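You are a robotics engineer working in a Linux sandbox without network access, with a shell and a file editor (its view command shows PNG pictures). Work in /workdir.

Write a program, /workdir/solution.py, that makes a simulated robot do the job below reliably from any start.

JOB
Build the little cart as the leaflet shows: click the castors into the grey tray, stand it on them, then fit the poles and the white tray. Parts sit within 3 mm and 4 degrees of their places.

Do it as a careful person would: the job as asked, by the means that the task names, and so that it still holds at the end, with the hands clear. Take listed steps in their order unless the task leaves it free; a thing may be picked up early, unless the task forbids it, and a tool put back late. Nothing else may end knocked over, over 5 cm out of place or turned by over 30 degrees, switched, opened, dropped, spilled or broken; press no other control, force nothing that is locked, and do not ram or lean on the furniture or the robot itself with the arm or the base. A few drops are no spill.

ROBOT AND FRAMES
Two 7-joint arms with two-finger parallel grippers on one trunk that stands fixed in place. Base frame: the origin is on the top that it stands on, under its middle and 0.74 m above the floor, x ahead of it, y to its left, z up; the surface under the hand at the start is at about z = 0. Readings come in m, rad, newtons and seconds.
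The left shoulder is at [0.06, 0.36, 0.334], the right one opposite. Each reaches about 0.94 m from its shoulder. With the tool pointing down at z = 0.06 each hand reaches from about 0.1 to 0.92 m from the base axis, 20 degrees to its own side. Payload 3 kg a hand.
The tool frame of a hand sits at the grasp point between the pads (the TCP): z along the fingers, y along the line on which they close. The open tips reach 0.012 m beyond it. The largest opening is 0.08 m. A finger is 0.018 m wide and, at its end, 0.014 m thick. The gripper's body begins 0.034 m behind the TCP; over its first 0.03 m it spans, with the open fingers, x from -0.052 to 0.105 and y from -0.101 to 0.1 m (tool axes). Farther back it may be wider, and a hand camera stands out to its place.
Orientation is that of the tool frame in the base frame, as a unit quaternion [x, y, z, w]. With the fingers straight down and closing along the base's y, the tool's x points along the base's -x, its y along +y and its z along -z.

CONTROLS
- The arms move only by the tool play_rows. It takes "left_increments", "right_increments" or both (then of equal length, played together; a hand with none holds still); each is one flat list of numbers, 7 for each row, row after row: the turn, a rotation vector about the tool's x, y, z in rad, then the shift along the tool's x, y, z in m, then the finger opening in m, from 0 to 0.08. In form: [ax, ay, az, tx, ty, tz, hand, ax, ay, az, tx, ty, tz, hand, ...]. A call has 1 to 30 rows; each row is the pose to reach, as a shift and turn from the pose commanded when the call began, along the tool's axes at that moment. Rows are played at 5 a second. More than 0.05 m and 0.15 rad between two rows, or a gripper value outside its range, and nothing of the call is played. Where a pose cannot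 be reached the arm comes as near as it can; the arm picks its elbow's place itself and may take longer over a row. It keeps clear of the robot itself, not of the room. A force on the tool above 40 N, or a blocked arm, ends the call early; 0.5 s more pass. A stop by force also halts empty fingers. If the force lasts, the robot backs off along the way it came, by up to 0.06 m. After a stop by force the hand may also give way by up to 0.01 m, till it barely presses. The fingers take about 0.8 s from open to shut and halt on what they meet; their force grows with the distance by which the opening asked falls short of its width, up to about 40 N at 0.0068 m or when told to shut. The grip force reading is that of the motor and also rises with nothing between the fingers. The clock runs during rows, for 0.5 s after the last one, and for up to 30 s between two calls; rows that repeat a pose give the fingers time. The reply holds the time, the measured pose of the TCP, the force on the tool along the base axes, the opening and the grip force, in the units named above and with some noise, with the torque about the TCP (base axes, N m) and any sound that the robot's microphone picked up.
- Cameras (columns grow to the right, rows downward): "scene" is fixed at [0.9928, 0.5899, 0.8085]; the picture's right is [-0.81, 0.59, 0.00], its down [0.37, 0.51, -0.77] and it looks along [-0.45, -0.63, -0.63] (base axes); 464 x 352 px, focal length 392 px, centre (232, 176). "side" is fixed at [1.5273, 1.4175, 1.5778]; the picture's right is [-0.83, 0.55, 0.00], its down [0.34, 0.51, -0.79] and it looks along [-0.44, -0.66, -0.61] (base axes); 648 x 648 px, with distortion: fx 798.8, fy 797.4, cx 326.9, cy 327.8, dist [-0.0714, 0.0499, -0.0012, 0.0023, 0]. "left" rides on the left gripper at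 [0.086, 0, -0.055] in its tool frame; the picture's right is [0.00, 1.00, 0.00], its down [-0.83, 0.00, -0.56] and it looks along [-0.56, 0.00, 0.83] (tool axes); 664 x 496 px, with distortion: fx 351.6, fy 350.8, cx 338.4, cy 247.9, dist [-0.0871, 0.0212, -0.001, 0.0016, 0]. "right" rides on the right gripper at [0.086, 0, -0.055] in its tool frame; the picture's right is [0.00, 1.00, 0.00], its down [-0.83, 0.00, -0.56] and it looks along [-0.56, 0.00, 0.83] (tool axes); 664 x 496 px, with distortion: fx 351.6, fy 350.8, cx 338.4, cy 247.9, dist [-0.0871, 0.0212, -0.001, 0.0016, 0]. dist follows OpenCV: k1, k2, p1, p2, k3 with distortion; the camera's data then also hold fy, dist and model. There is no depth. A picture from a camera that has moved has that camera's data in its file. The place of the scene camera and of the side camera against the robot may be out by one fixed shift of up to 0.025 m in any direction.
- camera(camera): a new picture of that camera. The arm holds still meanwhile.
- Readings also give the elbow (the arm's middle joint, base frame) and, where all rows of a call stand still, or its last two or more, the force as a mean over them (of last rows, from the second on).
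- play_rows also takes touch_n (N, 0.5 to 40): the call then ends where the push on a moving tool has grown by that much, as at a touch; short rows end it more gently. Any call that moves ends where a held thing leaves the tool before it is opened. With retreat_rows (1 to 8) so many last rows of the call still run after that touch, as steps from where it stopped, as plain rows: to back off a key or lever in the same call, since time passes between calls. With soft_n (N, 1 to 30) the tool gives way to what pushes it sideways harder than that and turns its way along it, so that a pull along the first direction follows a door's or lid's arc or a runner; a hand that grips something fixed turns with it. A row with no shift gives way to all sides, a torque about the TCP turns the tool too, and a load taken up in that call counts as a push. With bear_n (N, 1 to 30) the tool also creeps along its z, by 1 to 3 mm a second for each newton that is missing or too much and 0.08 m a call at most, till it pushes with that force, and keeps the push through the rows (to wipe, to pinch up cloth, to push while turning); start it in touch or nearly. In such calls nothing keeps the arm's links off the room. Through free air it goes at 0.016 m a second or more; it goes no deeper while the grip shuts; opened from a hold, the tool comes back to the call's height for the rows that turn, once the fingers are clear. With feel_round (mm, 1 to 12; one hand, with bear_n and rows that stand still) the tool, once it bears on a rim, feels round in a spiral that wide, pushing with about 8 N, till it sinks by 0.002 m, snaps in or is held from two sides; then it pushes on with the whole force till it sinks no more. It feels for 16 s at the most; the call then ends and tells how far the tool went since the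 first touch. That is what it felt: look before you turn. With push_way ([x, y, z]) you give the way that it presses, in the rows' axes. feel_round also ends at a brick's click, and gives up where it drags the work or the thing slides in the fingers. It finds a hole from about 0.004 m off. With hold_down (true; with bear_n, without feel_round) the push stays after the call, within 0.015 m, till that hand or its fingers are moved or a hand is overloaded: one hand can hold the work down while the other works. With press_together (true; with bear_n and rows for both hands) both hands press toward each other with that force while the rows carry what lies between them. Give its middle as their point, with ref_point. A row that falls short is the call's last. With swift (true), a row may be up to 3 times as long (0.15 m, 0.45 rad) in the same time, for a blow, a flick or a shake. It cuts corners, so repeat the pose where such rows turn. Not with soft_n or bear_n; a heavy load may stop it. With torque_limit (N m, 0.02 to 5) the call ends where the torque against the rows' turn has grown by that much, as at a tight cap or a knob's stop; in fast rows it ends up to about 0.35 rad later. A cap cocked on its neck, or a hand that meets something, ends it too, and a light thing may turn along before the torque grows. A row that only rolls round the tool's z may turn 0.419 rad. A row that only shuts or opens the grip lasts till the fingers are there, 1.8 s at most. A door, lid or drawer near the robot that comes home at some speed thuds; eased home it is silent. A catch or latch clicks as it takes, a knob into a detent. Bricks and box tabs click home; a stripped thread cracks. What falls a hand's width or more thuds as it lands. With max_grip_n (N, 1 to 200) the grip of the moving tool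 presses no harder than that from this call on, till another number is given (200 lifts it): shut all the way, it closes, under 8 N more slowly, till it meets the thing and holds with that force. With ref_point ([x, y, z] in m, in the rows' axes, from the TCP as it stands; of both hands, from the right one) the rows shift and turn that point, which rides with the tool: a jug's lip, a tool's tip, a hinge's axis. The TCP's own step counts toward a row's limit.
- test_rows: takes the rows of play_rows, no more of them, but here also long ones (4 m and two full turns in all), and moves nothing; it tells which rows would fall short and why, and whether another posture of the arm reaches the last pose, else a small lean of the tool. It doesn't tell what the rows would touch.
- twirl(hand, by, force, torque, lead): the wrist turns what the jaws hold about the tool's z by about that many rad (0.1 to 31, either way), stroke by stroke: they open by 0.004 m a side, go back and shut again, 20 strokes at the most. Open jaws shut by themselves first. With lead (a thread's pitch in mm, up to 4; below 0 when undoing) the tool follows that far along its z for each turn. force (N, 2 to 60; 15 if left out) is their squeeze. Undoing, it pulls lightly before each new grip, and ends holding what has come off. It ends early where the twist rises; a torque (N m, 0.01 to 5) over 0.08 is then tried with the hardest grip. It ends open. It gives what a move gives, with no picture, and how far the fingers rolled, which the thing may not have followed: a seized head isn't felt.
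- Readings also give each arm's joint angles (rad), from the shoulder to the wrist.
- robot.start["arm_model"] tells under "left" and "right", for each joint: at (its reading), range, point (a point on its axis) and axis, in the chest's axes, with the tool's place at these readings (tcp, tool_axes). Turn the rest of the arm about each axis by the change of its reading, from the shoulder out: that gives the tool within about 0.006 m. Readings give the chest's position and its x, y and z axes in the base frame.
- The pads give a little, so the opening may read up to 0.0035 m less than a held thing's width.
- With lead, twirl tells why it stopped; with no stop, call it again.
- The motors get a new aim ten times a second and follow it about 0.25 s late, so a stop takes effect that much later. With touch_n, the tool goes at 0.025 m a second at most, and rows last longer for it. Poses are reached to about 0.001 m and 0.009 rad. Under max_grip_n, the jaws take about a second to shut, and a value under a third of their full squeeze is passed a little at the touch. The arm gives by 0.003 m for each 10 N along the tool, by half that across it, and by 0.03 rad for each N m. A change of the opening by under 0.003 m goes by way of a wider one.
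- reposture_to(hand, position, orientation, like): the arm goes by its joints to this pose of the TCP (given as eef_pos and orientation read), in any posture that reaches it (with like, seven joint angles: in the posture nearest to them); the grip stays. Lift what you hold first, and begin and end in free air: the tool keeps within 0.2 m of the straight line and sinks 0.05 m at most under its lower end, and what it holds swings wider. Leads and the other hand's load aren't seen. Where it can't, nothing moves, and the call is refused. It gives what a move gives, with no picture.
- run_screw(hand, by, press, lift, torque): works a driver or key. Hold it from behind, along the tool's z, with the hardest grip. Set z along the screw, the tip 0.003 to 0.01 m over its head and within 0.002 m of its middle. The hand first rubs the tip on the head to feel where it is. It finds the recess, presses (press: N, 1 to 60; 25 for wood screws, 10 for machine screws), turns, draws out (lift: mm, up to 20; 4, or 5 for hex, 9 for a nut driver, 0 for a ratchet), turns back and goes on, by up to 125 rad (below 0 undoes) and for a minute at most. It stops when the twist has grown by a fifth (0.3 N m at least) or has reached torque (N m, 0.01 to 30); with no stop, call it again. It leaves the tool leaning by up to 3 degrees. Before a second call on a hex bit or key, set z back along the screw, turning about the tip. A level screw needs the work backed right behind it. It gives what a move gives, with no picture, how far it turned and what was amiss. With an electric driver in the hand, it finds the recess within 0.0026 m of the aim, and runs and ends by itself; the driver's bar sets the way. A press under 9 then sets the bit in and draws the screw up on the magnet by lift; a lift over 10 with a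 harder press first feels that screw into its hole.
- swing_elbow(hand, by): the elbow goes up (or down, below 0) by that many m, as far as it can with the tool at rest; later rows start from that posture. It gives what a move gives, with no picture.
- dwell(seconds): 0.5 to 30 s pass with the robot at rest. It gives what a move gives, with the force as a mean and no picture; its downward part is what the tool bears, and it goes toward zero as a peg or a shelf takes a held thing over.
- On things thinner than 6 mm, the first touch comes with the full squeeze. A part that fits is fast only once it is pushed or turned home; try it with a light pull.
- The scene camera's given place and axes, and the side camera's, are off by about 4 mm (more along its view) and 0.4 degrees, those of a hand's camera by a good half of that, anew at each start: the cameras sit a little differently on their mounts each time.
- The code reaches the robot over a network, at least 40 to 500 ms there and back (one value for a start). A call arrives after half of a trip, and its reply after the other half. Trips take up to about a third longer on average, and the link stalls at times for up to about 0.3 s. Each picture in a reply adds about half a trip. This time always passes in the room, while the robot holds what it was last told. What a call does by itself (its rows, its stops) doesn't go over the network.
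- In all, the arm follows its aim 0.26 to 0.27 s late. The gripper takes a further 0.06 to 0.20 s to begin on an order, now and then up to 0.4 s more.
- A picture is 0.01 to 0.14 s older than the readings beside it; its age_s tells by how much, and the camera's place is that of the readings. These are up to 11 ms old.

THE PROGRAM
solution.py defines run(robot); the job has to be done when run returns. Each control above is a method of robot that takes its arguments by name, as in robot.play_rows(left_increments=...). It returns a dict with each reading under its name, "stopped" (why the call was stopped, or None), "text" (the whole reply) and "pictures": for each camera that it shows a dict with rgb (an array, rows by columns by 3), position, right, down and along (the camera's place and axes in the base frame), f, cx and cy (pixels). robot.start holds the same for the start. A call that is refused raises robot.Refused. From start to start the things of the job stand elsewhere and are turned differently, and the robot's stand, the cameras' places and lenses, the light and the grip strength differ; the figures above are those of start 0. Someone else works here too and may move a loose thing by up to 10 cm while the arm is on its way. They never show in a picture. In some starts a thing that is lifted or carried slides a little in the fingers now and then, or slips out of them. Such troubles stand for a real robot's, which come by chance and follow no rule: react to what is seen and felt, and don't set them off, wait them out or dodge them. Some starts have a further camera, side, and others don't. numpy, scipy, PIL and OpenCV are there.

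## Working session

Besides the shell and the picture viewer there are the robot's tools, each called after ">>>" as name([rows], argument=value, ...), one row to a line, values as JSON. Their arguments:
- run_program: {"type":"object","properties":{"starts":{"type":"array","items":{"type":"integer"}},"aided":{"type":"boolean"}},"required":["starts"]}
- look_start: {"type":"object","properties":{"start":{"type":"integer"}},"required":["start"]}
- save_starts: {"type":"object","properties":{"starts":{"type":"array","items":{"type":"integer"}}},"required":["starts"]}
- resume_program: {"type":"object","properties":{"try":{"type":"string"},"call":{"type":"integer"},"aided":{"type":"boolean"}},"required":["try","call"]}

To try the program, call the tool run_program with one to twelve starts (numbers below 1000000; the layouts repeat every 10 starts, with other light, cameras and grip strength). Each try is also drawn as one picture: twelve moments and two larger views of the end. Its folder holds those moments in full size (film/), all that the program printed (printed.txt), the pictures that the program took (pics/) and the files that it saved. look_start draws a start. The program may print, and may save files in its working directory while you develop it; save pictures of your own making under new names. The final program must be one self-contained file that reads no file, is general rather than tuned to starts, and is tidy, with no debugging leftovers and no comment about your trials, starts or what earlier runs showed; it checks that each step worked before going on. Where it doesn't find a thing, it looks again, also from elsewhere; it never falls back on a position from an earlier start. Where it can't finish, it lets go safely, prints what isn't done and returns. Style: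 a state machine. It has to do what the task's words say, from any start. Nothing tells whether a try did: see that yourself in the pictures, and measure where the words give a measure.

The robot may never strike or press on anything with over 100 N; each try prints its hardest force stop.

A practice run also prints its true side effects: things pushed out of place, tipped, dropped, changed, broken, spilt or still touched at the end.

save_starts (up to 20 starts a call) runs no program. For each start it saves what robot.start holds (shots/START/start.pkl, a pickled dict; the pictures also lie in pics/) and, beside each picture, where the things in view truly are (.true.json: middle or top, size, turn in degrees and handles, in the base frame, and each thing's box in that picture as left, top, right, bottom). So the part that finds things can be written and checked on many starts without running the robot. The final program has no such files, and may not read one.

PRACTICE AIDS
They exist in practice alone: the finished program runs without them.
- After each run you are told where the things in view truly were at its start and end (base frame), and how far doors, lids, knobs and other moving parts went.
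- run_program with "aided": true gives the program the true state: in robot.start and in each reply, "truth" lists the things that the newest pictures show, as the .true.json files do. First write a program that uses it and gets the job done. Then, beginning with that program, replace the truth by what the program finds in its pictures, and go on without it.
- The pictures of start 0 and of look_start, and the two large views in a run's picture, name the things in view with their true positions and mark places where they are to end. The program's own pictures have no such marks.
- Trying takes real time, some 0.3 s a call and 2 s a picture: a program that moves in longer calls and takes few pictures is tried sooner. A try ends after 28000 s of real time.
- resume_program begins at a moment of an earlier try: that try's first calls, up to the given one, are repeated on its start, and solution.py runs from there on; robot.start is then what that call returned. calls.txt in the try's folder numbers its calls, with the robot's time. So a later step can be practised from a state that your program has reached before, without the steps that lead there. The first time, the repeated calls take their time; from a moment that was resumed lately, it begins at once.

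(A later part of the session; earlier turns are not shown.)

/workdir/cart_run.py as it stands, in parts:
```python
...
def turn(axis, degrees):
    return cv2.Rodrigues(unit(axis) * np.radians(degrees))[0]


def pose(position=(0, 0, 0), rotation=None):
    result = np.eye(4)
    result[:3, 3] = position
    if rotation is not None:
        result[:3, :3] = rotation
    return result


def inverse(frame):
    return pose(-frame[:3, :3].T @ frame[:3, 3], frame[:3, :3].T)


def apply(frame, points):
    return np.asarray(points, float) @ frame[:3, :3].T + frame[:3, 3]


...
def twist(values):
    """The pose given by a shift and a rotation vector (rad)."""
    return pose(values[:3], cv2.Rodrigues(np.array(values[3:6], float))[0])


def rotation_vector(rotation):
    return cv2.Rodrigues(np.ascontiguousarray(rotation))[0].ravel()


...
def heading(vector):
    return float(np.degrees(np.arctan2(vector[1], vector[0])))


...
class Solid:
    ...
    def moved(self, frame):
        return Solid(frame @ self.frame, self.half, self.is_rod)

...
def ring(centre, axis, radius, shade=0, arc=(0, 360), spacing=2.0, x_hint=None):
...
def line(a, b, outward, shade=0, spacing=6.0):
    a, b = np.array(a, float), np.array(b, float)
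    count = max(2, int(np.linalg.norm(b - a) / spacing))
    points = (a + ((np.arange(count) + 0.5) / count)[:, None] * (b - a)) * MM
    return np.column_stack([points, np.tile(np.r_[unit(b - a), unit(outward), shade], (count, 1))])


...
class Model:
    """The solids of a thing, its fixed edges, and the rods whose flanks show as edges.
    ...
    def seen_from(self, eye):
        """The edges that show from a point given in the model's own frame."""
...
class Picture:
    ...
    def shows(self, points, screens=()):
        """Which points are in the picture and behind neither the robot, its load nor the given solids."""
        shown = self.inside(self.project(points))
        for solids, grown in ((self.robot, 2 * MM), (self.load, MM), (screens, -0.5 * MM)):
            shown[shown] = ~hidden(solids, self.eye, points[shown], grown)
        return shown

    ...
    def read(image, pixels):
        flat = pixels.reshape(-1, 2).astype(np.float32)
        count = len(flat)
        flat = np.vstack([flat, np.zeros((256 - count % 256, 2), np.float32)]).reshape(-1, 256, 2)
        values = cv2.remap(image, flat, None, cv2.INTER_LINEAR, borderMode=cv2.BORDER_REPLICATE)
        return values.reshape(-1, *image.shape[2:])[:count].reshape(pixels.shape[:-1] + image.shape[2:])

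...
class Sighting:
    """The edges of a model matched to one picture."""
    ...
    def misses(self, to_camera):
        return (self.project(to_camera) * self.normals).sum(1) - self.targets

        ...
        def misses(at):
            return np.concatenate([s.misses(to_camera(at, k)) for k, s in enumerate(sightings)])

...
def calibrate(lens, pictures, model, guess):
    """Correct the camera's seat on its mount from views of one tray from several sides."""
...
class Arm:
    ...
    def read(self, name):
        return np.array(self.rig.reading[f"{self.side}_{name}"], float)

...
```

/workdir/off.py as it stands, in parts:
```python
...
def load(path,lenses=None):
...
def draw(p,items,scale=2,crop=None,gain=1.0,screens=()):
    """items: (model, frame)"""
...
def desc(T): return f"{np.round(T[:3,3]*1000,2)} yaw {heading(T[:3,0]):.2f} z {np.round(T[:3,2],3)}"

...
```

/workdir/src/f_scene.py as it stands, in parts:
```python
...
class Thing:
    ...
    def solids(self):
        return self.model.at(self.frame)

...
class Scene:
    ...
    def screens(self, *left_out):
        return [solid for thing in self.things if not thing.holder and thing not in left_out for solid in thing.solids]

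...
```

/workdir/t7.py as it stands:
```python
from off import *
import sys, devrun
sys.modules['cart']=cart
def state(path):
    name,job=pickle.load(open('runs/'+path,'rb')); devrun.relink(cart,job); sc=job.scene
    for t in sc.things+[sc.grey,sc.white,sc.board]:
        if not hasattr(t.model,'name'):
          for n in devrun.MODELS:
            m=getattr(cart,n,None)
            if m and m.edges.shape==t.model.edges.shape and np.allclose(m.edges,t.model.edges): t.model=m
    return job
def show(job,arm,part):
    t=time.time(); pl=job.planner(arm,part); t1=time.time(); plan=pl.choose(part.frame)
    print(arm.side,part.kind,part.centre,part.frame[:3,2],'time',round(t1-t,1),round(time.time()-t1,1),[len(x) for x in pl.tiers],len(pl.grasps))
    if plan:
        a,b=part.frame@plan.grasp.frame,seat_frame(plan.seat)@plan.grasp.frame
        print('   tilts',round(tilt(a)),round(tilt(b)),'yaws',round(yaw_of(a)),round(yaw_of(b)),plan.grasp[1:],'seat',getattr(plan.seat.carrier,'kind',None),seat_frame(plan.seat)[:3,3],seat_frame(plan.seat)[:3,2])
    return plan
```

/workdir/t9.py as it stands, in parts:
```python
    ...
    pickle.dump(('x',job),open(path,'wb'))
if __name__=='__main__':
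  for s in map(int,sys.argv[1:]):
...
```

>>> run_program(starts=[2,4,1,3,5,6])

```text
start 2: the program ran to its end; ended at 440 s after 154 calls; force stops 0; side effects: none; picture: runs/021_start2/film.png
truly, at the start (base frame, m): grey cart tray middle [0.483, -0.058, 0.021], turned 84.0 degrees; cart pole middle [0.465, -0.443, 0.099], turned 0.0 degrees; cart pole middle [0.465, -0.363, 0.099], turned 0.0 degrees; cart pole middle [0.395, -0.443, 0.099], turned 0.0 degrees; cart pole middle [0.395, -0.363, 0.099], turned 0.0 degrees; white cart tray middle [0.567, 0.244, 0.021], turned 4.0 degrees; castor middle [0.615, -0.443, 0.043], turned 90.0 degrees; castor middle [0.615, -0.363, 0.043], turned 90.0 degrees; castor middle [0.535, -0.443, 0.043], turned 90.0 degrees; castor middle [0.535, -0.363, 0.043], turned 90.0 degrees; cart parts board middle [0.51, -0.403, 0.02], turned 90.0 degrees
truly, at the end (base frame, m): grey cart tray middle [0.459, -0.049, 0.068], turned -90.0 degrees; cart pole middle [0.465, -0.443, 0.099], turned 0.0 degrees; cart pole middle [0.465, -0.363, 0.099], turned 0.0 degrees; cart pole middle [0.395, -0.443, 0.099], turned 0.0 degrees; cart pole middle [0.395, -0.363, 0.099], turned 0.0 degrees; white cart tray middle [0.567, 0.244, 0.021], turned 4.0 degrees; castor middle [0.371, -0.172, 0.03], turned -90.0 degrees; castor middle [0.372, 0.074, 0.03], turned -91.0 degrees; castor middle [0.527, -0.173, 0.03], turned -91.0 degrees; castor middle [0.528, 0.073, 0.03], turned -90.0 degrees; cart leaflet middle [0.181, -0.009, 0.133], turned 96.0 degrees; cart parts board middle [0.51, -0.403, 0.02], turned 90.0 degrees
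place: the grey tray is not where it was; fetch_pole: the left arm has no clear way; survey: the left arm has no clear way; survey: the left arm has no clear way; survey: the left arm has no clear way; survey: the left arm has no clear way; finish: the left arm has no clear way; Not done: fitting the poles, fitting the white tray. | t 440.2 calls 154

start 4: the program ran to its end; ended at 341 s after 132 calls; force stops 0; side effects: none; picture: runs/021_start4/film.png
truly, at the start (base frame, m): grey cart tray middle [0.468, -0.078, 0.021], turned 91.0 degrees; cart pole middle [0.465, -0.443, 0.099], turned 0.0 degrees; cart pole middle [0.465, -0.363, 0.099], turned 0.0 degrees; cart pole middle [0.395, -0.443, 0.099], turned 0.0 degrees; cart pole middle [0.395, -0.363, 0.099], turned 0.0 degrees; white cart tray middle [0.512, 0.326, 0.021], turned 25.0 degrees; castor middle [0.615, -0.443, 0.043], turned 90.0 degrees; castor middle [0.615, -0.363, 0.043], turned 90.0 degrees; castor middle [0.535, -0.443, 0.043], turned 90.0 degrees; castor middle [0.535, -0.363, 0.043], turned 90.0 degrees; cart parts board middle [0.51, -0.403, 0.02], turned 90.0 degrees; cart leaflet middle [0.201, -0.009, 0.133], turned 91.0 degrees
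truly, at the end (base frame, m): grey cart tray middle [0.468, -0.077, 0.021], turned 91.0 degrees; cart pole middle [0.465, -0.443, 0.099], turned 0.0 degrees; cart pole middle [0.465, -0.363, 0.099], turned 0.0 degrees; cart pole middle [0.395, -0.443, 0.099], turned 0.0 degrees; cart pole middle [0.395, -0.363, 0.099], turned 0.0 degrees; white cart tray middle [0.512, 0.326, 0.021], turned 25.0 degrees; castor middle [0.379, 0.045, 0.06], turned 91.0 degrees; castor middle [0.327, -0.091, 0.021], turned -161.0 degrees; castor middle [0.535, 0.047, 0.06], turned 90.0 degrees; castor middle [0.381, -0.201, 0.06], turned 90.0 degrees; cart parts board middle [0.51, -0.403, 0.02], turned 90.0 degrees; cart leaflet middle [0.201, -0.009, 0.133], turned 91.0 degrees
place: the right arm stopped: stopped in row 20 (right hand): the held thing left the tool; fetch_castor: no further castor is found; fetch_castor: no further castor is found; fetch_castor: the right camera gets no view of the stray; survey: the right arm has no clear way; survey: the right arm has no clear way; finish: the right arm has no clear way; Not done: clicking in the castors, standing the grey tray on its castors, fitting the pole | t 341.1 calls 132

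start 1: the program ran to its end; ended at 266 s after 86 calls; force stops 0; side effects: tr castor1 is still touched; tr leaflet is still touched; picture: runs/021_start1/film.png
truly, at the start (base frame, m): grey cart tray middle [0.5, -0.093, 0.021], turned 90.0 degrees; cart pole middle [0.465, -0.443, 0.099], turned 0.0 degrees; cart pole middle [0.465, -0.363, 0.099], turned 0.0 degrees; cart pole middle [0.395, -0.443, 0.099], turned 0.0 degrees; cart pole middle [0.395, -0.363, 0.099], turned 0.0 degrees; white cart tray middle [0.497, 0.303, 0.021], turned 136.0 degrees; castor middle [0.615, -0.443, 0.043], turned 90.0 degrees; castor middle [0.709, -0.186, 0.021], turned -6.0 degrees; castor middle [0.535, -0.443, 0.043], turned 90.0 degrees; castor middle [0.319, -0.521, 0.021], turned 83.0 degrees; cart parts board middle [0.51, -0.403, 0.02], turned 90.0 degrees
truly, at the end (base frame, m): grey cart tray middle [0.5, -0.093, 0.021], turned 90.0 degrees; cart pole middle [0.465, -0.443, 0.099], turned 0.0 degrees; cart pole middle [0.465, -0.363, 0.099], turned 0.0 degrees; cart pole middle [0.395, -0.443, 0.099], turned 0.0 degrees; cart pole middle [0.395, -0.363, 0.099], turned 0.0 degrees; white cart tray middle [0.497, 0.303, 0.021], turned 136.0 degrees; castor middle [0.412, -0.216, 0.06], turned 90.0 degrees; castor middle [0.34, -0.191, 0.082], turned 0.0 degrees; castor middle [0.568, -0.216, 0.06], turned 90.0 degrees; castor middle [0.319, -0.521, 0.021], turned 83.0 degrees; cart leaflet middle [0.148, -0.062, 0.133], turned 82.0 degrees; cart parts board middle [0.51, -0.403, 0.02], turned 90.0 degrees
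place: the board is not where it was; survey: the right arm has no clear way; survey: the right arm has no clear way; survey: the right arm has no clear way; survey: the right arm has no clear way; finish: the right arm stopped: it fell short; finish: the right arm has no clear way; Not done: clicking in the castors, standing the grey tray on its castors, fitting the pole | t 265.6 calls 86

start 3: the program ran to its end; ended at 774 s after 255 calls; force stops 0; side effects: tr castor3 is still touched; picture: runs/021_start3/film.png
truly, at the start (base frame, m): grey cart tray middle [0.489, -0.087, 0.021], turned 90.0 degrees; cart pole middle [0.465, -0.443, 0.099], turned 0.0 degrees; cart pole middle [0.465, -0.363, 0.099], turned 0.0 degrees; cart pole middle [0.395, -0.443, 0.099], turned 0.0 degrees; cart pole middle [0.395, -0.363, 0.099], turned 0.0 degrees; white cart tray middle [0.531, 0.264, 0.021], turned 124.0 degrees; castor middle [0.615, -0.443, 0.043], turned 90.0 degrees; castor middle [0.328, -0.358, 0.016], turned -99.0 degrees; castor middle [0.535, -0.443, 0.043], turned 90.0 degrees; castor middle [0.547, -0.617, 0.021], turned -146.0 degrees; cart parts board middle [0.51, -0.403, 0.02], turned 90.0 degrees; cart leaflet middle [0.161, -0.069, 0.133], turned 89.0 degrees
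truly, at the end (base frame, m): grey cart tray middle [0.488, -0.087, 0.021], turned 90.0 degrees; cart pole middle [0.465, -0.443, 0.099], turned 0.0 degrees; cart pole middle [0.465, -0.363, 0.099], turned 0.0 degrees; cart pole middle [0.395, -0.443, 0.099], turned 0.0 degrees; cart pole middle [0.395, -0.363, 0.099], turned 0.0 degrees; white cart tray middle [0.531, 0.264, 0.021], turned 124.0 degrees; castor middle [0.4, 0.036, 0.06], turned 90.0 degrees; castor middle [0.328, -0.358, 0.016], turned -99.0 degrees; castor middle [0.401, -0.21, 0.06], turned 90.0 degrees; castor middle [0.448, -0.515, 0.371], turned 135.0 degrees; cart parts board middle [0.51, -0.403, 0.02], turned 90.0 degrees
place: the grey tray is not where it was; place: the board is not where it was; place: it does not show how the castor lies in the fingers; place: it does not show how the castor lies in the fingers; place: it does not show how the castor lies in the fingers; place: the castor does not go home; Not done: clicking in the castors, standing the grey tray on its castors, fitting the pole | t 773.7 calls 255

start 5: the program ran to its end; ended at 625 s after 179 calls; force stops 0; side effects: tr castor2 on the floor; picture: runs/021_start5/film.png
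truly, at the start (base frame, m): grey cart tray middle [0.459, -0.08, 0.021], turned 90.0 degrees; cart pole middle [0.465, -0.443, 0.099], turned 0.0 degrees; cart pole middle [0.465, -0.363, 0.099], turned 0.0 degrees; cart pole middle [0.395, -0.443, 0.099], turned 0.0 degrees; cart pole middle [0.395, -0.363, 0.099], turned 0.0 degrees; white cart tray middle [0.569, 0.298, 0.021], turned -114.0 degrees; castor middle [0.615, -0.443, 0.043], turned 90.0 degrees; castor middle [0.694, -0.425, 0.021], turned 179.0 degrees; castor middle [0.445, -0.504, 0.022], turned -2.0 degrees; castor middle [0.535, -0.363, 0.043], turned 90.0 degrees; cart parts board middle [0.51, -0.403, 0.02], turned 90.0 degrees; cart leaflet middle [0.185, -0.087, 0.133], turned 89.0 degrees
truly, at the end (base frame, m): grey cart tray middle [0.458, -0.078, 0.021], turned 91.0 degrees; cart pole middle [0.465, -0.443, 0.099], turned 0.0 degrees; cart pole middle [0.465, -0.363, 0.099], turned 0.0 degrees; cart pole middle [0.395, -0.443, 0.099], turned 0.0 degrees; cart pole middle [0.395, -0.363, 0.099], turned 0.0 degrees; white cart tray middle [0.569, 0.298, 0.021], turned -114.0 degrees; castor middle [0.371, -0.202, 0.06], turned 91.0 degrees; castor middle [0.694, -0.425, 0.021], turned 179.0 degrees; castor middle [1.0, 0.028, -0.722], turned 38.0 degrees; castor middle [0.369, 0.044, 0.06], turned 90.0 degrees
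place: the grey tray is not where it was; place: the castor does not go home; place: it does not show how the castor lies in the fingers; place: the right arm stopped: stopped in row 16 (right hand): the held thing left the tool; survey: the right arm has no clear way; finish: the right arm has no clear way; Not done: clicking in the castors, standing the grey tray on its castors, fitting the pole | t 624.5 calls 179

start 6: the program ran to its end; ended at 690 s after 191 calls; force stops 0; side effects: none; picture: runs/021_start6/film.png
truly, at the start (base frame, m): grey cart tray middle [0.5, -0.093, 0.021], turned 90.0 degrees; cart pole middle [0.465, -0.443, 0.099], turned 0.0 degrees; cart pole middle [0.465, -0.363, 0.099], turned 0.0 degrees; cart pole middle [0.395, -0.443, 0.099], turned 0.0 degrees; cart pole middle [0.395, -0.363, 0.099], turned 0.0 degrees; white cart tray middle [0.446, 0.237, 0.021], turned 9.0 degrees; castor middle [0.615, -0.443, 0.043], turned 90.0 degrees; castor middle [0.615, -0.363, 0.043], turned 90.0 degrees; castor middle [0.365, -0.616, 0.021], turned 133.0 degrees; castor middle [0.535, -0.363, 0.043], turned 90.0 degrees; cart parts board middle [0.51, -0.403, 0.02], turned 90.0 degrees; cart leaflet middle [0.17, -0.046, 0.133], turned 90.0 degrees
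truly, at the end (base frame, m): grey cart tray middle [0.501, -0.094, 0.021], turned 90.0 degrees; cart pole middle [0.465, -0.443, 0.099], turned 0.0 degrees; cart pole middle [0.465, -0.363, 0.099], turned 0.0 degrees; cart pole middle [0.395, -0.443, 0.099], turned 0.0 degrees; cart pole middle [0.395, -0.363, 0.099], turned 0.0 degrees; white cart tray middle [0.446, 0.237, 0.021], turned 9.0 degrees; castor middle [0.413, -0.218, 0.06], turned 91.0 degrees; castor middle [0.412, 0.029, 0.06], turned 90.0 degrees; castor middle [0.365, -0.616, 0.021], turned 133.0 degrees; castor middle [0.568, 0.029, 0.06], turned 90.0 degrees; cart parts board middle [0.51, -0.403, 0.02], turned 90.0 degrees
survey: the grey tray is not found; place: the grey tray is not where it was; fetch_castor: there is no way to take a castor; fetch_castor: there is no way to take a castor; fetch_castor: there is no way to take a castor; fetch_castor: there is no way to take a castor; fetch_castor: the right arm has no clear way; Not done: clicking in the castors, standing the grey tray on its castors, fitting the pole | t 690.1 calls 191
```

```bash
cd /workdir; cat > tr.sh <<'EOF'
# tr.sh run pattern before after
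grep -n -B${3:-12} -A${4:-6} -m${5:-1} -- "$2" /workdir/runs/$1/trace.txt | cut -c1-${6:-210}
EOF
sh tr.sh 021_start2 "place: the grey" 8 2; echo ...; sh tr.sh 021_start2 "fetch_pole: the left" 30 3
```

```text
46-== fetch_castor call 81 pic 23 t 228 real 285 cpu 42
47-plan right castor [ 0.535  -0.4432  0.0522] tilts 9.407023934018138 10.001596842072761 [0.564  0.0581 0.0686]
48-    fit castor pic23 [0.83] moved 1.9 0.4 -> [ 535.67 -442.98   54.02] yaw -0.04 z [ 0.0046  0.006  -1.    ]
49-    fit castor pic24 [0.76] moved 0.9 0.6 -> [ 534.86 -443.14   53.57] yaw 0.02 z [ 0.0123 -0.0006 -0.9999]
50-== place call 89 pic 25 t 246 real 303 cpu 43
51-    hold [0.62 0.62 0.27 0.26]
52-    hold changed 0.6118373870849609 [-0.2  0.3 -0.3] 0.8
53-    fit grey tray pic25 [0.47, 0.47] moved 0.0 0.0 -> [482.12 -57.85   0.08] yaw 83.85 z [-0.     -0.0001 -1.    ]
54:place: the grey tray is not where it was
55-== recover call 91 pic 26 t 253 real 314 cpu 45
56-== survey call 91 pic 26 t 253 real 314 cpu 45
...
56-== survey call 91 pic 26 t 253 real 314 cpu 45
57-    fit board pic29 [0.72] moved 0.3 0.2 -> [ 509.95 -403.43    0.09] yaw 0.28 z [ 0.0001 -0.0002  1.    ]
58-    fit white tray pic29 [0.79] moved 0.3 0.1 -> [567.48 244.79  41.4 ] yaw 4.10 z [0.     0.0002 1.    ]
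59-    fit grey tray pic29 [0.68, 0.67] moved 1.9 0.1 -> [483.11 -59.5    0.18] yaw 83.79 z [-0.     -0.0001 -1.    ]
60-    things boa@-[ 510. -403.    0.] whi@-[567. 245.  41.] gre@-[483. -60.   0.] cas@gr cas@gr cas@gr cas@ri pol@bo pol@bo pol@bo pol@bo
61-== place call 104 pic 30 t 285 real 363 cpu 52
62-    hold [0.62 0.63 0.35 0.34]
63-    hold changed 0.6338962316513062 [-0.1 -0.3 -0.4] 0.3
64-    fit grey tray pic32 [0.64, 0.64] moved 1.3 0.7 -> [484.23 -60.1    0.19] yaw 84.50 z [ 0.0002  0.     -1.    ]
65-  miss [ 0.4 -0.5 17.4]
66-  [114] play_ r 326.6 {'touch_n': 10.0} stopped in row 11 (right hand): the force on the tool changed by as mu [0.5638, 0.0568, 0.0658] F [0.2, 0.0, 0.9] [-0.05, 0.01, 0.04] g 0.0357 ['heard: snap']
67-  high 3.0 True [0.2 0.  0.9]
68-== fetch_grey_tray call 116 pic 33 t 330 real 416 cpu 57
69-    fit grey tray pic33 [0.91] moved 2.1 0.6 -> [484.19 -58.04   0.16] yaw 83.86 z [ 0.0002 -0.     -1.    ]
70-plan right grey tray [ 0.4842 -0.058   0.0002] tilts 0.01105752964250896 90.00000000009003 [0.48 0.04 0.27]
71-    fit grey tray pic34 [0.9] moved 0.6 0.0 -> [484.82 -57.99   0.21] yaw 83.81 z [ 0.0002  0.     -1.    ]
72-    fit grey tray pic35 [0.62, 0.63] moved 1.9 0.1 -> [484.31 -59.82   0.29] yaw 83.92 z [ 0.0003 -0.0001 -1.    ]
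73-== hand_over call 129 pic 36 t 366 real 453 cpu 59
74-    hold [0.67 0.62 0.31 0.2 ]
75-    hold changed 0.6614082455635071 [-0.9 -0.1  1.7] 0.7
76-    hold [0.62 0.38 0.3  0.42]
77-    hold changed 0.6287316679954529 [ 0.9 -0.4 -0. ] 0.3
78-== place call 138 pic 38 t 393 real 520 cpu 61
79-new seat [ 0.46  -0.05   0.089]
80-    hold [0.73 0.74 0.45 0.31]
81-    hold changed 0.734789252281189 [-0.8 -0.5  4.3] 1.2
82-  miss [-0.5  0.3  4.8]
83-  [150] play_ l 430.4 {'touch_n': 3.0} stopped in row 6 (left hand): the force on the tool changed by as much [0.5527, -0.0489, 0.0799] F [-0.1, 0.7, 0.8] [-0.13, -0.25, 0.02] g 0.0038 
84-  high -0.1 False [-0.1  0.7  0.8]
85-== fetch_pole call 152 pic 40 t 435 real 599 cpu 65
86:fetch_pole: the left arm has no clear way
87-== recover call 152 pic 40 t 435 real 599 cpu 65
88-== survey call 152 pic 40 t 435 real 599 cpu 65
89-survey: the left arm has no clear way
```

```bash
cd /workdir && sh tr.sh 021_start4 "place: the right" 6 32
```

```text
13-== fetch_castor call 31 pic 13 t 81 real 110 cpu 23
14-plan right castor [ 0.6149 -0.3635  0.0518] tilts 1.2569567042064227 0.02617091770301044 [0.3776 0.0448 0.0681]
15-    fit castor pic13 [0.78] moved 0.4 0.8 -> [ 614.62 -363.25   51.62] yaw -0.15 z [-0.0055 -0.0073 -1.    ]
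16-    fit castor pic14 [0.85] moved 1.5 0.5 -> [ 614.82 -363.09   53.05] yaw -0.04 z [-0.0079  0.0005 -1.    ]
17-== place call 41 pic 15 t 115 real 137 cpu 25
18-  [42] play_ r 120.3  stopped in row 20 (right hand): the held thing left the tool; the comm [0.3884, 0.0275, 0.1552] F [-0.1, 0.0, -0.2] [0.0, 0.04, -0.01] g 0.0 ['heard: thud']
19:place: the right arm stopped: stopped in row 20 (right hand): the held thing left the tool; the commanded pose is now the measured one
20-== recover call 42 pic 15 t 120 real 144 cpu 25
21-== survey call 43 pic 15 t 122 real 146 cpu 25
22-    fit board pic18 [0.77] moved 0.7 0.1 -> [ 509.74 -402.83    0.43] yaw 0.02 z [0.0001 0.0002 1.    ]
23-    fit white tray pic18 [0.9] moved 0.2 0.0 -> [511.48 327.13  41.  ] yaw 25.25 z [-0.      0.0002  1.    ]
24-    fit grey tray pic18 [0.76] moved 0.3 0.1 -> [468.04 -77.86  -0.36] yaw 90.57 z [ 0.0001  0.0007 -1.    ]
25-    things boa@-[ 510. -403.    0.] whi@-[511. 327.  41.] gre@-[468. -78.  -0.] pol@bo pol@bo pol@bo pol@bo cas@bo cas@bo cas@bo
26-== fetch_castor call 56 pic 19 t 150 real 180 cpu 33
27-plan right castor [ 0.6148 -0.4427  0.0522] tilts 10.161891303637839 9.992300699729439 [0.3778 0.0452 0.0682]
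28-    fit castor pic19 [0.73] moved 1.7 0.7 -> [ 614.41 -443.13   53.84] yaw 0.08 z [ 0.0065 -0.0004 -1.    ]
29-    fit castor pic20 [0.85] moved 1.0 0.2 -> [ 615.13 -442.9    53.14] yaw 0.02 z [ 0.0035  0.0013 -1.    ]
30-== place call 64 pic 21 t 178 real 202 cpu 35
31-    hold [0.79 0.43 0.34 0.23]
32-    hold changed 0.7889857292175293 [-0.   0.2 -0.6] 0.6
33-    fit grey tray pic21 [0.63, 0.57] moved 2.3 0.5 -> [470.33 -78.01  -0.32] yaw 91.09 z [ 0.0002  0.0007 -1.    ]
34-  miss [-1.  -0.4 17.6]
35-  [70] play_ r 192.6 {'touch_n': 10.0} stopped in row 11 (right hand): the force on the tool changed by as mu [0.3782, 0.0441, 0.0648] F [-0.1, -0.8, 0.3] [0.02, 0.0, 0.0] g 0.0355 ['heard: snap']
36-  high 2.9 True [-0.1 -0.8  0.3]
37-== fetch_castor call 72 pic 22 t 196 real 226 cpu 37
38-plan right castor [ 0.5346 -0.3631  0.0526] tilts 9.584663170565852 9.989218674789013 [ 0.3837 -0.2037  0.0681]
39-    fit castor pic22 [0.82] moved 0.9 1.0 -> [ 535.07 -363.02   53.36] yaw -0.25 z [ 0.0067 -0.0105 -0.9999]
40-    fit castor pic23 [0.74] moved 0.7 0.6 -> [ 534.45 -363.22   53.26] yaw -0.27 z [ 0.0124 -0.0025 -0.9999]
41-== place call 81 pic 24 t 219 real 248 cpu 38
42-    hold [0.64 0.65 0.27 0.29]
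43-    hold changed 0.6367193460464478 [-0.6 -0.  -0.7] 0.9
44-    fit grey tray pic24 [0.72] moved 2.6 0.7 -> [467.8  -77.46  -0.31] yaw 90.35 z [ 0.0002  0.0006 -1.    ]
45-  miss [ 0.1  0.  17.4]
46-  [86] play_ r 232.3 {'touch_n': 10.0} stopped in row 11 (right hand): the force on the tool changed by as mu [0.3811, -0.2017, 0.0717] F [0.0, 0.7, -0.1] [0.05, -0.04, 0.01] g 0.0354 ['heard: snap']
47-  high 3.0 True [ 0.   0.7 -0.1]
48-== fetch_castor call 88 pic 25 t 235 real 268 cpu 40
49-plan right castor [ 0.5345 -0.4428  0.0525] tilts 9.784765405275285 9.989442075267613 [0.536  0.0469 0.0683]
50-    fit castor pic25 [0.81] moved 1.7 1.0 -> [ 535.31 -443.25   53.8 ] yaw 0.05 z [-0.0048 -0.0077 -1.    ]
51-    fit castor pic26 [0.72] moved 0.9 1.2 -> [ 534.43 -443.04   53.55] yaw -0.02 z [ 0.014   0.0018 -0.9999]
```

```bash
cd /workdir && cat >> t7.py <<'EOF'
def pictures(run,call):
    """the job at a state, and all the pictures of the run with its lenses"""
    job=state(f'{run}/state{call}.pkl')
    pics,_=load(run,{'left':job.left.lens,'right':job.right.lens})
    return job,pics
EOF
cat > t15.py <<'EOF'
from t7 import *
job,pics=pictures('021_start2',89); sc=job.scene
T=pose([0.4842,-0.058,0],turn(Z,83.86)@turn(X,180))
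p=pics[25]; p.load=[s.moved(p.tool) for s in job.right.load]
a=draw(p,[(GREY_BELLY_UP,T)],1,screens=sc.screens(sc.grey))
f,sh=fit(GREY_BELLY_UP,T,[p],FLAT,0.004,sc.screens(sc.grey)); print(sh,desc(f))
a=draw(p,[(GREY_BELLY_UP,f)],2,screens=sc.screens(sc.grey))
cv2.imwrite('v/a.png',a)
EOF
python t15.py
```

```text
0.4297449290752411 [481.94 -59.31   0.09] yaw 83.73 z [-0. -0. -1.]
```

View /workdir/v/a.png

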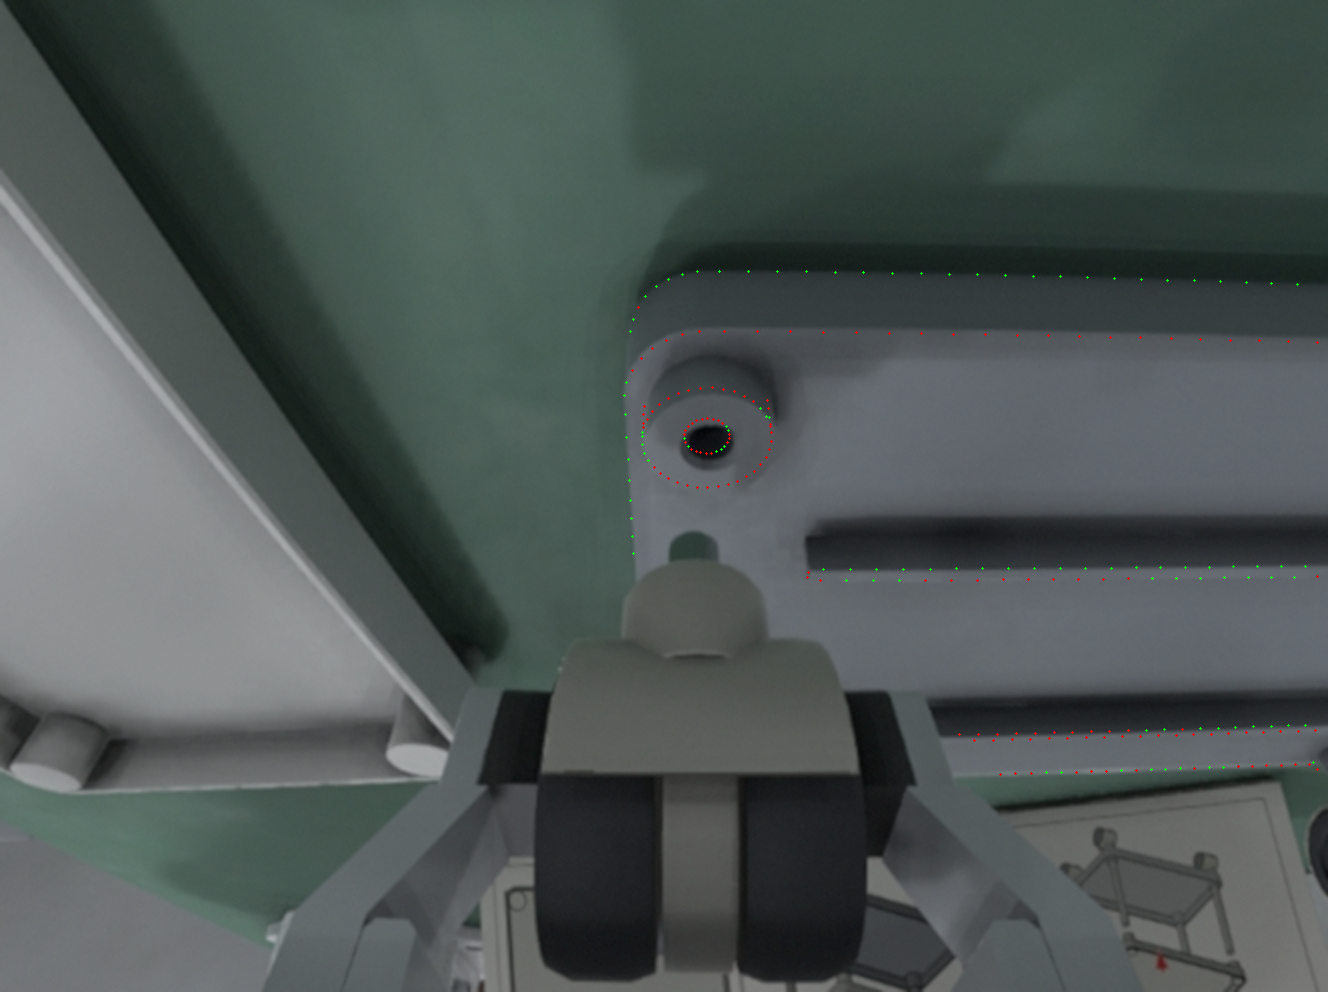

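```bash
cd /workdir && cat > t15.py <<'EOF'
from t7 import *
import re,glob
for run in ['021_start2','021_start4','021_start3','021_start5','021_start6','021_start1']:
    tr=open(f'runs/{run}/trace.txt').read()
    places=[(int(a),int(b)) for a,b in re.findall(r'== place call (\d+) pic (\d+)',tr)]
    print(run, re.findall('calibrated (.{5})',tr))
    job,pics=pictures(run,places[0][0]); L=job.right.lens
    print('  lens',L.correction[:3,3]*1000,np.degrees(rotation_vector(L.correction[:3,:3])))
    C=[p for p in pics if p.tag=='calibrate_cameras' and p.hand=='right']; first=None
    for call,k in places[:4]:
        j=state(f'{run}/state{call}.pkl'); sc=j.scene; p=pics[k]
        if p.tag!='place' or j.part.kind!='castor' or j.seat.carrier is not sc.grey: continue
        p.load=[s.moved(p.tool) for s in j.right.load]
        g=sc.grey.frame; g=pose([*g[:2,3],0],turn(Z,heading(g[:3,0]))@turn(X,180))
        f,sh=fit(GREY_BELLY_UP,g,[p],FLAT,0.004,sc.screens(sc.grey))
        f2,sh2=fit(GREY_BELLY_UP,g,[p],(0.02,0.02,0.002,0.004,0.004,0.1),0.004,sc.screens(sc.grey))
        print('  ',k,round(sh,2),desc(f),'|',round(sh2,2),desc(f2))
        if not sc.on(sc.grey) and first is None: first=(p,g)
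    if first:
        f,sh=calibrate(L,C+[first[0]],GREY_BELLY_UP,first[1]); print('  lens',L.correction[:3,3]*1000,np.degrees(rotation_vector(L.correction[:3,:3])),sh,desc(f),[round(fit(GREY_BELLY_UP,f,[p],(1e-5,)*6,0.001)[1],2) for p in C+[first[0]]])
EOF
python t15.py
```

```text
021_start2 ['0.890', '0.893']
  lens [-2.547   1.2638 -2.9817] [ 0.1179 -0.1026 -0.0823]
   16 0.61 [484.36 -56.75  -0.  ] yaw 84.55 z [ 0.  0. -1.] | 0.59 [484.68 -57.07  -0.29] yaw 84.46 z [ 0.001  0.    -1.   ]
   19 0.52 [485.63 -60.2    0.07] yaw 83.96 z [ 0. -0. -1.] | 0.58 [483.71 -60.54   1.51] yaw 83.59 z [-0. -0. -1.]
   22 0.6 [482.13 -57.85   0.14] yaw 83.85 z [-0.  0. -1.] | 0.62 [483.26 -57.66   0.94] yaw 83.63 z [-0.  0. -1.]
   25 0.43 [481.94 -59.31   0.1 ] yaw 83.73 z [-0.  0. -1.] | 0.54 [483.08 -61.35   1.47] yaw 84.58 z [-0.001 -0.    -1.   ]
  lens [-2.1098  1.1296 -2.822 ] [ 0.1016 -0.1311 -0.3354] 0.8685885667800903 [482.73 -58.32  -0.13] yaw 84.72 z [-0. -0. -1.] [0.94, 0.8, 0.9, 0.86, 0.96, 0.55]
021_start4 ['0.899', '0.900']
  lens [ 0.4485 -1.289  -0.5541] [ 0.2283 -0.0984 -0.1333]
   21 0.64 [469.96 -78.1    0.01] yaw 90.99 z [ 0.  0. -1.] | 0.59 [468.88 -78.25   0.9 ] yaw 90.70 z [-0.  0. -1.]
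   24 0.71 [468.16 -77.38   0.02] yaw 90.36 z [-0. -0. -1.] | 0.77 [468.69 -77.27   0.59] yaw 90.32 z [-0. -0. -1.]
   27 0.55 [465.81 -78.51   0.08] yaw 90.52 z [-0.  0. -1.] | 0.57 [467.35 -80.46   0.99] yaw 91.50 z [-0. -0. -1.]
  lens [ 0.3592 -2.0564 -0.7964] [ 0.0953 -0.1234  0.0774] 0.8530318140983582 [468.32 -77.84  -0.06] yaw 90.43 z [-0.  0. -1.] [0.95, 0.76, 0.94, 0.87, 0.94, 0.3]
021_start3 ['0.903', '0.894']
  lens [ 1.3135  0.1537 -1.0016] [ 0.274   0.0247 -0.0305]
   16 0.49 [490.06 -88.46   0.03] yaw 89.55 z [ 0.  0. -1.] | 0.6 [488.88 -88.7    1.12] yaw 89.37 z [ 0.001  0.    -1.   ]
   21 0.54 [490.12 -87.74   0.02] yaw 89.96 z [ 0. -0. -1.] | 0.53 [490.28 -87.06   0.  ] yaw 89.97 z [ 0.002 -0.001 -1.   ]
   26 0.76 [490.27 -86.73   0.02] yaw 89.92 z [-0. -0. -1.] | 0.75 [490.74 -86.78   0.5 ] yaw 89.89 z [-0. -0. -1.]
  lens [ 1.1487  0.1676 -1.2037] [0.269  0.0094 0.2257] 0.8709193468093872 [489.26 -86.63  -0.03] yaw 89.79 z [ 0. -0. -1.] [0.96, 0.81, 0.95, 0.89, 0.95, 0.45]
021_start5 ['0.909', '0.913']
  lens [ 0.1101  0.1212 -1.736 ] [ 0.222  -0.0414 -0.2594]
   16 0.66 [459.54 -78.28   0.05] yaw 90.59 z [ 0. -0. -1.] | 0.72 [457.42 -77.55   1.48] yaw 91.07 z [ 0.  0. -1.]
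   19 0.74 [460.02 -79.8    0.01] yaw 90.80 z [ 0.  0. -1.] | 0.76 [460.06 -79.79   0.06] yaw 90.80 z [ 0.  0. -1.]
   26 0.48 [459.02 -78.98   0.11] yaw 90.75 z [-0.  0. -1.] | 0.43 [461.42 -82.49   0.89] yaw 93.09 z [ 0.001  0.002 -1.   ]
   31 0.49 [459.18 -79.04   0.06] yaw 90.78 z [-0.  0. -1.] | 0.46 [463.81 -83.45   1.13] yaw 93.84 z [ 0.     0.001 -1.   ]
  lens [ 0.8237  0.3185 -1.7475] [ 0.2601 -0.1143 -0.5201] 0.8820793032646179 [458.27 -79.66  -0.12] yaw 90.53 z [ 0.  0. -1.] [0.95, 0.83, 0.93, 0.9, 0.94, 0.54]
021_start6 ['0.917', '0.900']
  lens [ 0.1681  2.3776 -2.1525] [ 0.1093  0.0868 -0.0316]
   20 0.5 [501.61 -94.29   0.03] yaw 89.83 z [-0.  0. -1.] | 0.59 [499.95 -94.71   1.78] yaw 89.57 z [ 0.001 -0.001 -1.   ]
   25 0.45 [501.68 -93.88   0.06] yaw 89.87 z [ 0. -0. -1.] | 0.53 [500.68 -94.09   1.29] yaw 89.75 z [ 0.    -0.001 -1.   ]
   30 0.61 [500.69 -91.61   0.05] yaw 91.00 z [ 0.  0. -1.] | 0.67 [499.38 -91.29   1.06] yaw 91.25 z [-0. -0. -1.]
   33 0.56 [499.75 -95.24   0.08] yaw 90.28 z [-0. -0. -1.] | 0.58 [500.15 -95.81   0.45] yaw 90.50 z [-0.001 -0.    -1.   ]
  lens [-0.5958  1.7568 -2.4864] [-0.0017  0.1705  0.1927] 0.8616107702255249 [499.96 -93.37  -0.03] yaw 89.97 z [-0. -0. -1.] [0.97, 0.81, 0.95, 0.9, 0.95, 0.33]
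021_start1 ['0.923', '0.913']
  lens [0.5549 1.3475 0.7563] [-0.0936  0.067  -0.1461]
   16 0.65 [500.61 -90.56   0.03] yaw 90.93 z [-0. -0. -1.] | 0.71 [499.87 -90.58   1.27] yaw 90.89 z [ 0.001  0.    -1.   ]
   19 0.72 [500.06 -90.99   0.05] yaw 89.68 z [-0.  0. -1.] | 0.66 [501.52 -90.54   0.93] yaw 89.33 z [ 0. -0. -1.]
  lens [0.6761 1.2241 0.5163] [-0.1236  0.0807 -0.3491] 0.8751884698867798 [500.58 -93.2   -0.1 ] yaw 90.34 z [ 0. -0. -1.] [0.96, 0.85, 0.96, 0.83, 0.95, 0.46]
```

```bash
cd /workdir && cat > bundle.py <<'EOF'
from t7 import *
import re,glob
def bundle(build,P,groups,solids,fixed=(),iters=6,verbose=True):
    """groups: list of (lens, [(pictures, frame, sigmas, screens)])"""
    names=[n for n in P if n not in fixed]
    for it in range(iters):
        E=build(P); dE=[]
        for n in names:
            Q=dict(P); Q[n]+=1e-4; F=build(Q); assert F.shape==E.shape,n; dE.append((F-E)[:,:3]/1e-4)
        M=Model(solids(P),[np.column_stack([E,np.arange(len(E))])]); 
        nv=len(names); blocks=[]; off=nv; lens_off={}
        for lens,sets in groups:
            lens_off[id(lens)]=off; off+=6
            for s in sets: blocks.append((lens,s,off)); off+=6
        H=np.zeros((off,off)); g=np.zeros(off); agree=[]
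        for lens,s,o in blocks:
            H[o:o+6,o:o+6]+=np.diag(np.array(s[2])**-2.); 
            if it==0: s.append(s[1].copy())
            d=inverse(s[4])@s[1]; g[o:o+6]+=np.r_[d[:3,3],rotation_vector(d[:3,:3])]/np.array(s[2])**2
            for p in s[0]:
                tc=inverse(p.frame)@s[1]
                e=M.seen_from(inverse(tc)[:3,3]); e=e[p.shows(apply(s[1],e[:,:3]),s[3])]; idx=e[:,10].astype(int)
                if len(idx)<5: continue
                S=Sighting(p,M,tc,[0.003,0.002,0.001,0.0007,0.0005,0.0004][min(it,5)],s[3]); assert len(S.points)==len(idx)
                m=S.misses(tc); J=np.zeros((len(m),off)); lo=lens_off[id(lens)]
                for k in range(6):
                    v=np.zeros(6); v[k]=1e-5
                    J[:,o+k]=(S.misses(tc@twist(v))-m)/1e-5; J[:,lo+k]=(S.misses(inverse(twist(v))@tc)-m)/1e-5
                pts=S.points
                for k in range(nv):
                    S.points=pts+dE[k][idx]*0.01; J[:,k]=(S.misses(tc)-m)/0.01
                w=S.weights*0.25/(1+(m/(0.6*S.reach))**2)**2
                H+=(J.T*w)@J; g+=(J.T*w)@m; agree.append(((np.abs(m)<1)*np.clip(S.strengths/0.03,0,1)).mean())
        for lens,_ in groups:
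            lo=lens_off[id(lens)]; sg=np.array((0.002,)*3+(0.004,)*3); H[lo:lo+6,lo:lo+6]+=np.diag(sg**-2); g[lo:lo+6]+=np.r_[lens.correction[:3,3],rotation_vector(lens.correction[:3,:3])]/sg**2
        H[:nv,:nv]+=np.eye(nv)*1.0
        x=-np.linalg.solve(H,g)
        for k,n in enumerate(names): P[n]+=x[k]
        for lens,_ in groups: lo=lens_off[id(lens)]; lens.correction=lens.correction@twist(x[lo:lo+6])
        for lens,s,o in blocks: s[1]=s[1]@twist(x[o:o+6])
        if verbose and it in(0,iters-1): print(it,round(np.mean(agree),3),{n:round(float(P[n]),2) for n in P})
    return P
def fixed_line(a,b,o,shade,n):
    return line(a,b,o,shade,np.linalg.norm(np.subtract(b,a))/(n+0.5))
def fixed_ring(c,r,shade,n,arc=(0,360)):
    return ring(c,Z,r,shade,arc,np.radians(arc[1]-arc[0])*r/(n+0.5))
def fixed_outline(xs,ys,z,corner,shade,n=(30,40)):
    e=[fixed_line((x,ys[0]+corner,z),(x,ys[1]-corner,z),s,shade,n[0]) for x,s in zip(xs,(-X,X))]
    e+=[fixed_line((xs[0]+corner,y,z),(xs[1]-corner,y,z),s,shade,n[1]) for y,s in zip(ys,(-Y,Y))]
    if corner:
        for (i,j),start in zip(((1,1),(0,1),(0,0),(1,0)),range(0,360,90)):
            e.append(fixed_ring((xs[i]+corner*(1-2*i),ys[j]+corner*(1-2*j),z),corner,shade,8,(start,start+90)))
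    return np.vstack(e)
def corners(P): return [(a*P['hx'],b*P['hy']) for a in(-1,1) for b in(-1,1)]
def shell(P,height):
    s=[box((-137,137),(-92,92),(P['belly'],P['belly']+4))]
    for side in(-1,1): s+=[box((-123,123),(92*side,P['W']*side),(P['belly'],P['rim'])),box((137*side,P['L']*side),(-78,78),(P['belly'],P['rim'])),box((-100,100),((P.get('ry',40)-2)*side,(P.get('ry',40)+2)*side),(-height+0.5,P['belly']))]
    return s+[rod((x,y,2.5-height),(x,y,-2.5),12) for x,y in corners(P)]
if __name__=='__main__':
    def build(P):
        return np.vstack([fixed_ring((x,y,P['top']),P['pr'],-1,36) for x,y in corners(P)]+[fixed_ring((x,y,P['hz']),P['hr'],1,24) for x,y in corners(P)]
          +[fixed_outline((-P['rl'],P['rl']),(y-P['rt'],y+P['rt']),P['rz'],0,-1,(2,33)) for y in(-P['ry'],P['ry'])]
          +[fixed_outline((-P['L'],P['L']),(-P['W'],P['W']),P[z],P['cr'],0) for z in('rim','belly')])
    P=dict(hx=123,hy=78,top=-42,pr=12,hz=-40.7,hr=4.2,rl=100,ry=40,rt=2,rz=-42,L=140,W=95,cr=16,rim=-6,belly=-30)
    groups=[]
    for run in ['021_start2','021_start4','021_start3','021_start5','021_start6','021_start1']:
        tr=open(f'runs/{run}/trace.txt').read()
        places=[(int(a),int(b)) for a,b in re.findall(r'== place call (\d+) pic (\d+)',tr)]
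        job,pics=pictures(run,places[0][0]); sets=[]
        level=lambda g: pose([*g[:2,3],0],turn(Z,heading(g[:3,0]))@turn(X,180))
        C=[p for p in pics if p.tag=='calibrate_cameras' and p.hand=='right']; sg=(0.02,0.02,0.0001,0.0002,0.0002,0.1)
        sets.append([C,level(job.scene.grey.frame),sg,[]])
        for call,k in places[:4]:
            j=state(f'{run}/state{call}.pkl'); sc=j.scene; p=pics[k]
            if p.tag!='place' or j.part.kind!='castor' or j.seat.carrier is not sc.grey: continue
            p.load=[s.moved(p.tool) for s in j.right.load]
            if not sc.on(sc.grey): C.append(p)
            else: sets.append([[p],level(job.scene.grey.frame),sg,sc.screens(sc.grey)])
        groups.append((job.right.lens,sets))
    bundle(build,P,groups,lambda P:shell(P,42),iters=8)
    for lens,sets in groups:
        print(lens.correction[:3,3]*1000,np.degrees(rotation_vector(lens.correction[:3,:3])))
        for s in sets: print('   ',desc(s[1]))
EOF
python bundle.py
```

```text
0 0.517 {'hx': 123.07, 'hy': 78.08, 'top': -42.69, 'pr': 11.91, 'hz': -41.43, 'hr': 4.15, 'rl': 99.6, 'ry': 39.98, 'rt': 1.89, 'rz': -41.78, 'L': 139.61, 'W': 94.58, 'cr': 15.0, 'rim': -7.0, 'belly': -29.31}
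7 0.895 {'hx': 122.92, 'hy': 77.97, 'top': -42.83, 'pr': 12.0, 'hz': -41.45, 'hr': 4.19, 'rl': 99.54, 'ry': 39.96, 'rt': 1.92, 'rz': -41.62, 'L': 139.51, 'W': 94.54, 'cr': 15.73, 'rim': -6.98, 'belly': -28.83}
[-3.0537  0.0085 -0.9768] [-0.0353 -0.013  -0.0833]
    [482.74 -58.27  -0.03] yaw 84.48 z [-0. -0. -1.]
    [483.79 -58.72  -0.  ] yaw 84.31 z [-0.  0. -1.]
    [483.69 -59.21   0.01] yaw 84.17 z [-0.  0. -1.]
    [483.25 -58.87   0.01] yaw 83.85 z [ 0.  0. -1.]
[ 0.586  -2.3222  1.2539] [ 0.1003 -0.1271 -0.0254]
    [468.23 -77.84  -0.02] yaw 90.52 z [-0.  0. -1.]
    [467.71 -77.87   0.  ] yaw 90.71 z [-0.  0. -1.]
    [466.74 -78.03  -0.  ] yaw 90.45 z [-0.  0. -1.]
[ 1.0403 -0.1032  0.6721] [ 0.2796  0.0845 -0.0931]
    [489.28 -86.65   0.04] yaw 90.10 z [ 0. -0. -1.]
    [488.69 -86.79  -0.01] yaw 90.51 z [ 0.  0. -1.]
[ 0.3091 -0.7513  0.0699] [ 0.1234 -0.0886 -0.1608]
    [458.23 -79.59  -0.04] yaw 90.16 z [ 0.  0. -1.]
    [459.17 -79.72   0.  ] yaw 90.40 z [-0.  0. -1.]
    [456.89 -78.51   0.03] yaw 90.74 z [-0.  0. -1.]
    [456.98 -78.5    0.01] yaw 90.71 z [ 0.  0. -1.]
[-0.6145  1.7829 -0.2436] [0.0593 0.189  0.1413]
    [499.92 -93.33  -0.01] yaw 90.00 z [ 0. -0. -1.]
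    [500.21 -94.36  -0.01] yaw 90.21 z [-0.  0. -1.]
    [500.1  -94.06   0.01] yaw 90.15 z [-0. -0. -1.]
[0.2381 0.885  2.4217] [-0.1309  0.1017 -0.0547]
    [500.57 -93.19   0.03] yaw 90.01 z [ 0. -0. -1.]
    [500.99 -92.39  -0.03] yaw 90.06 z [ 0. -0. -1.]
```

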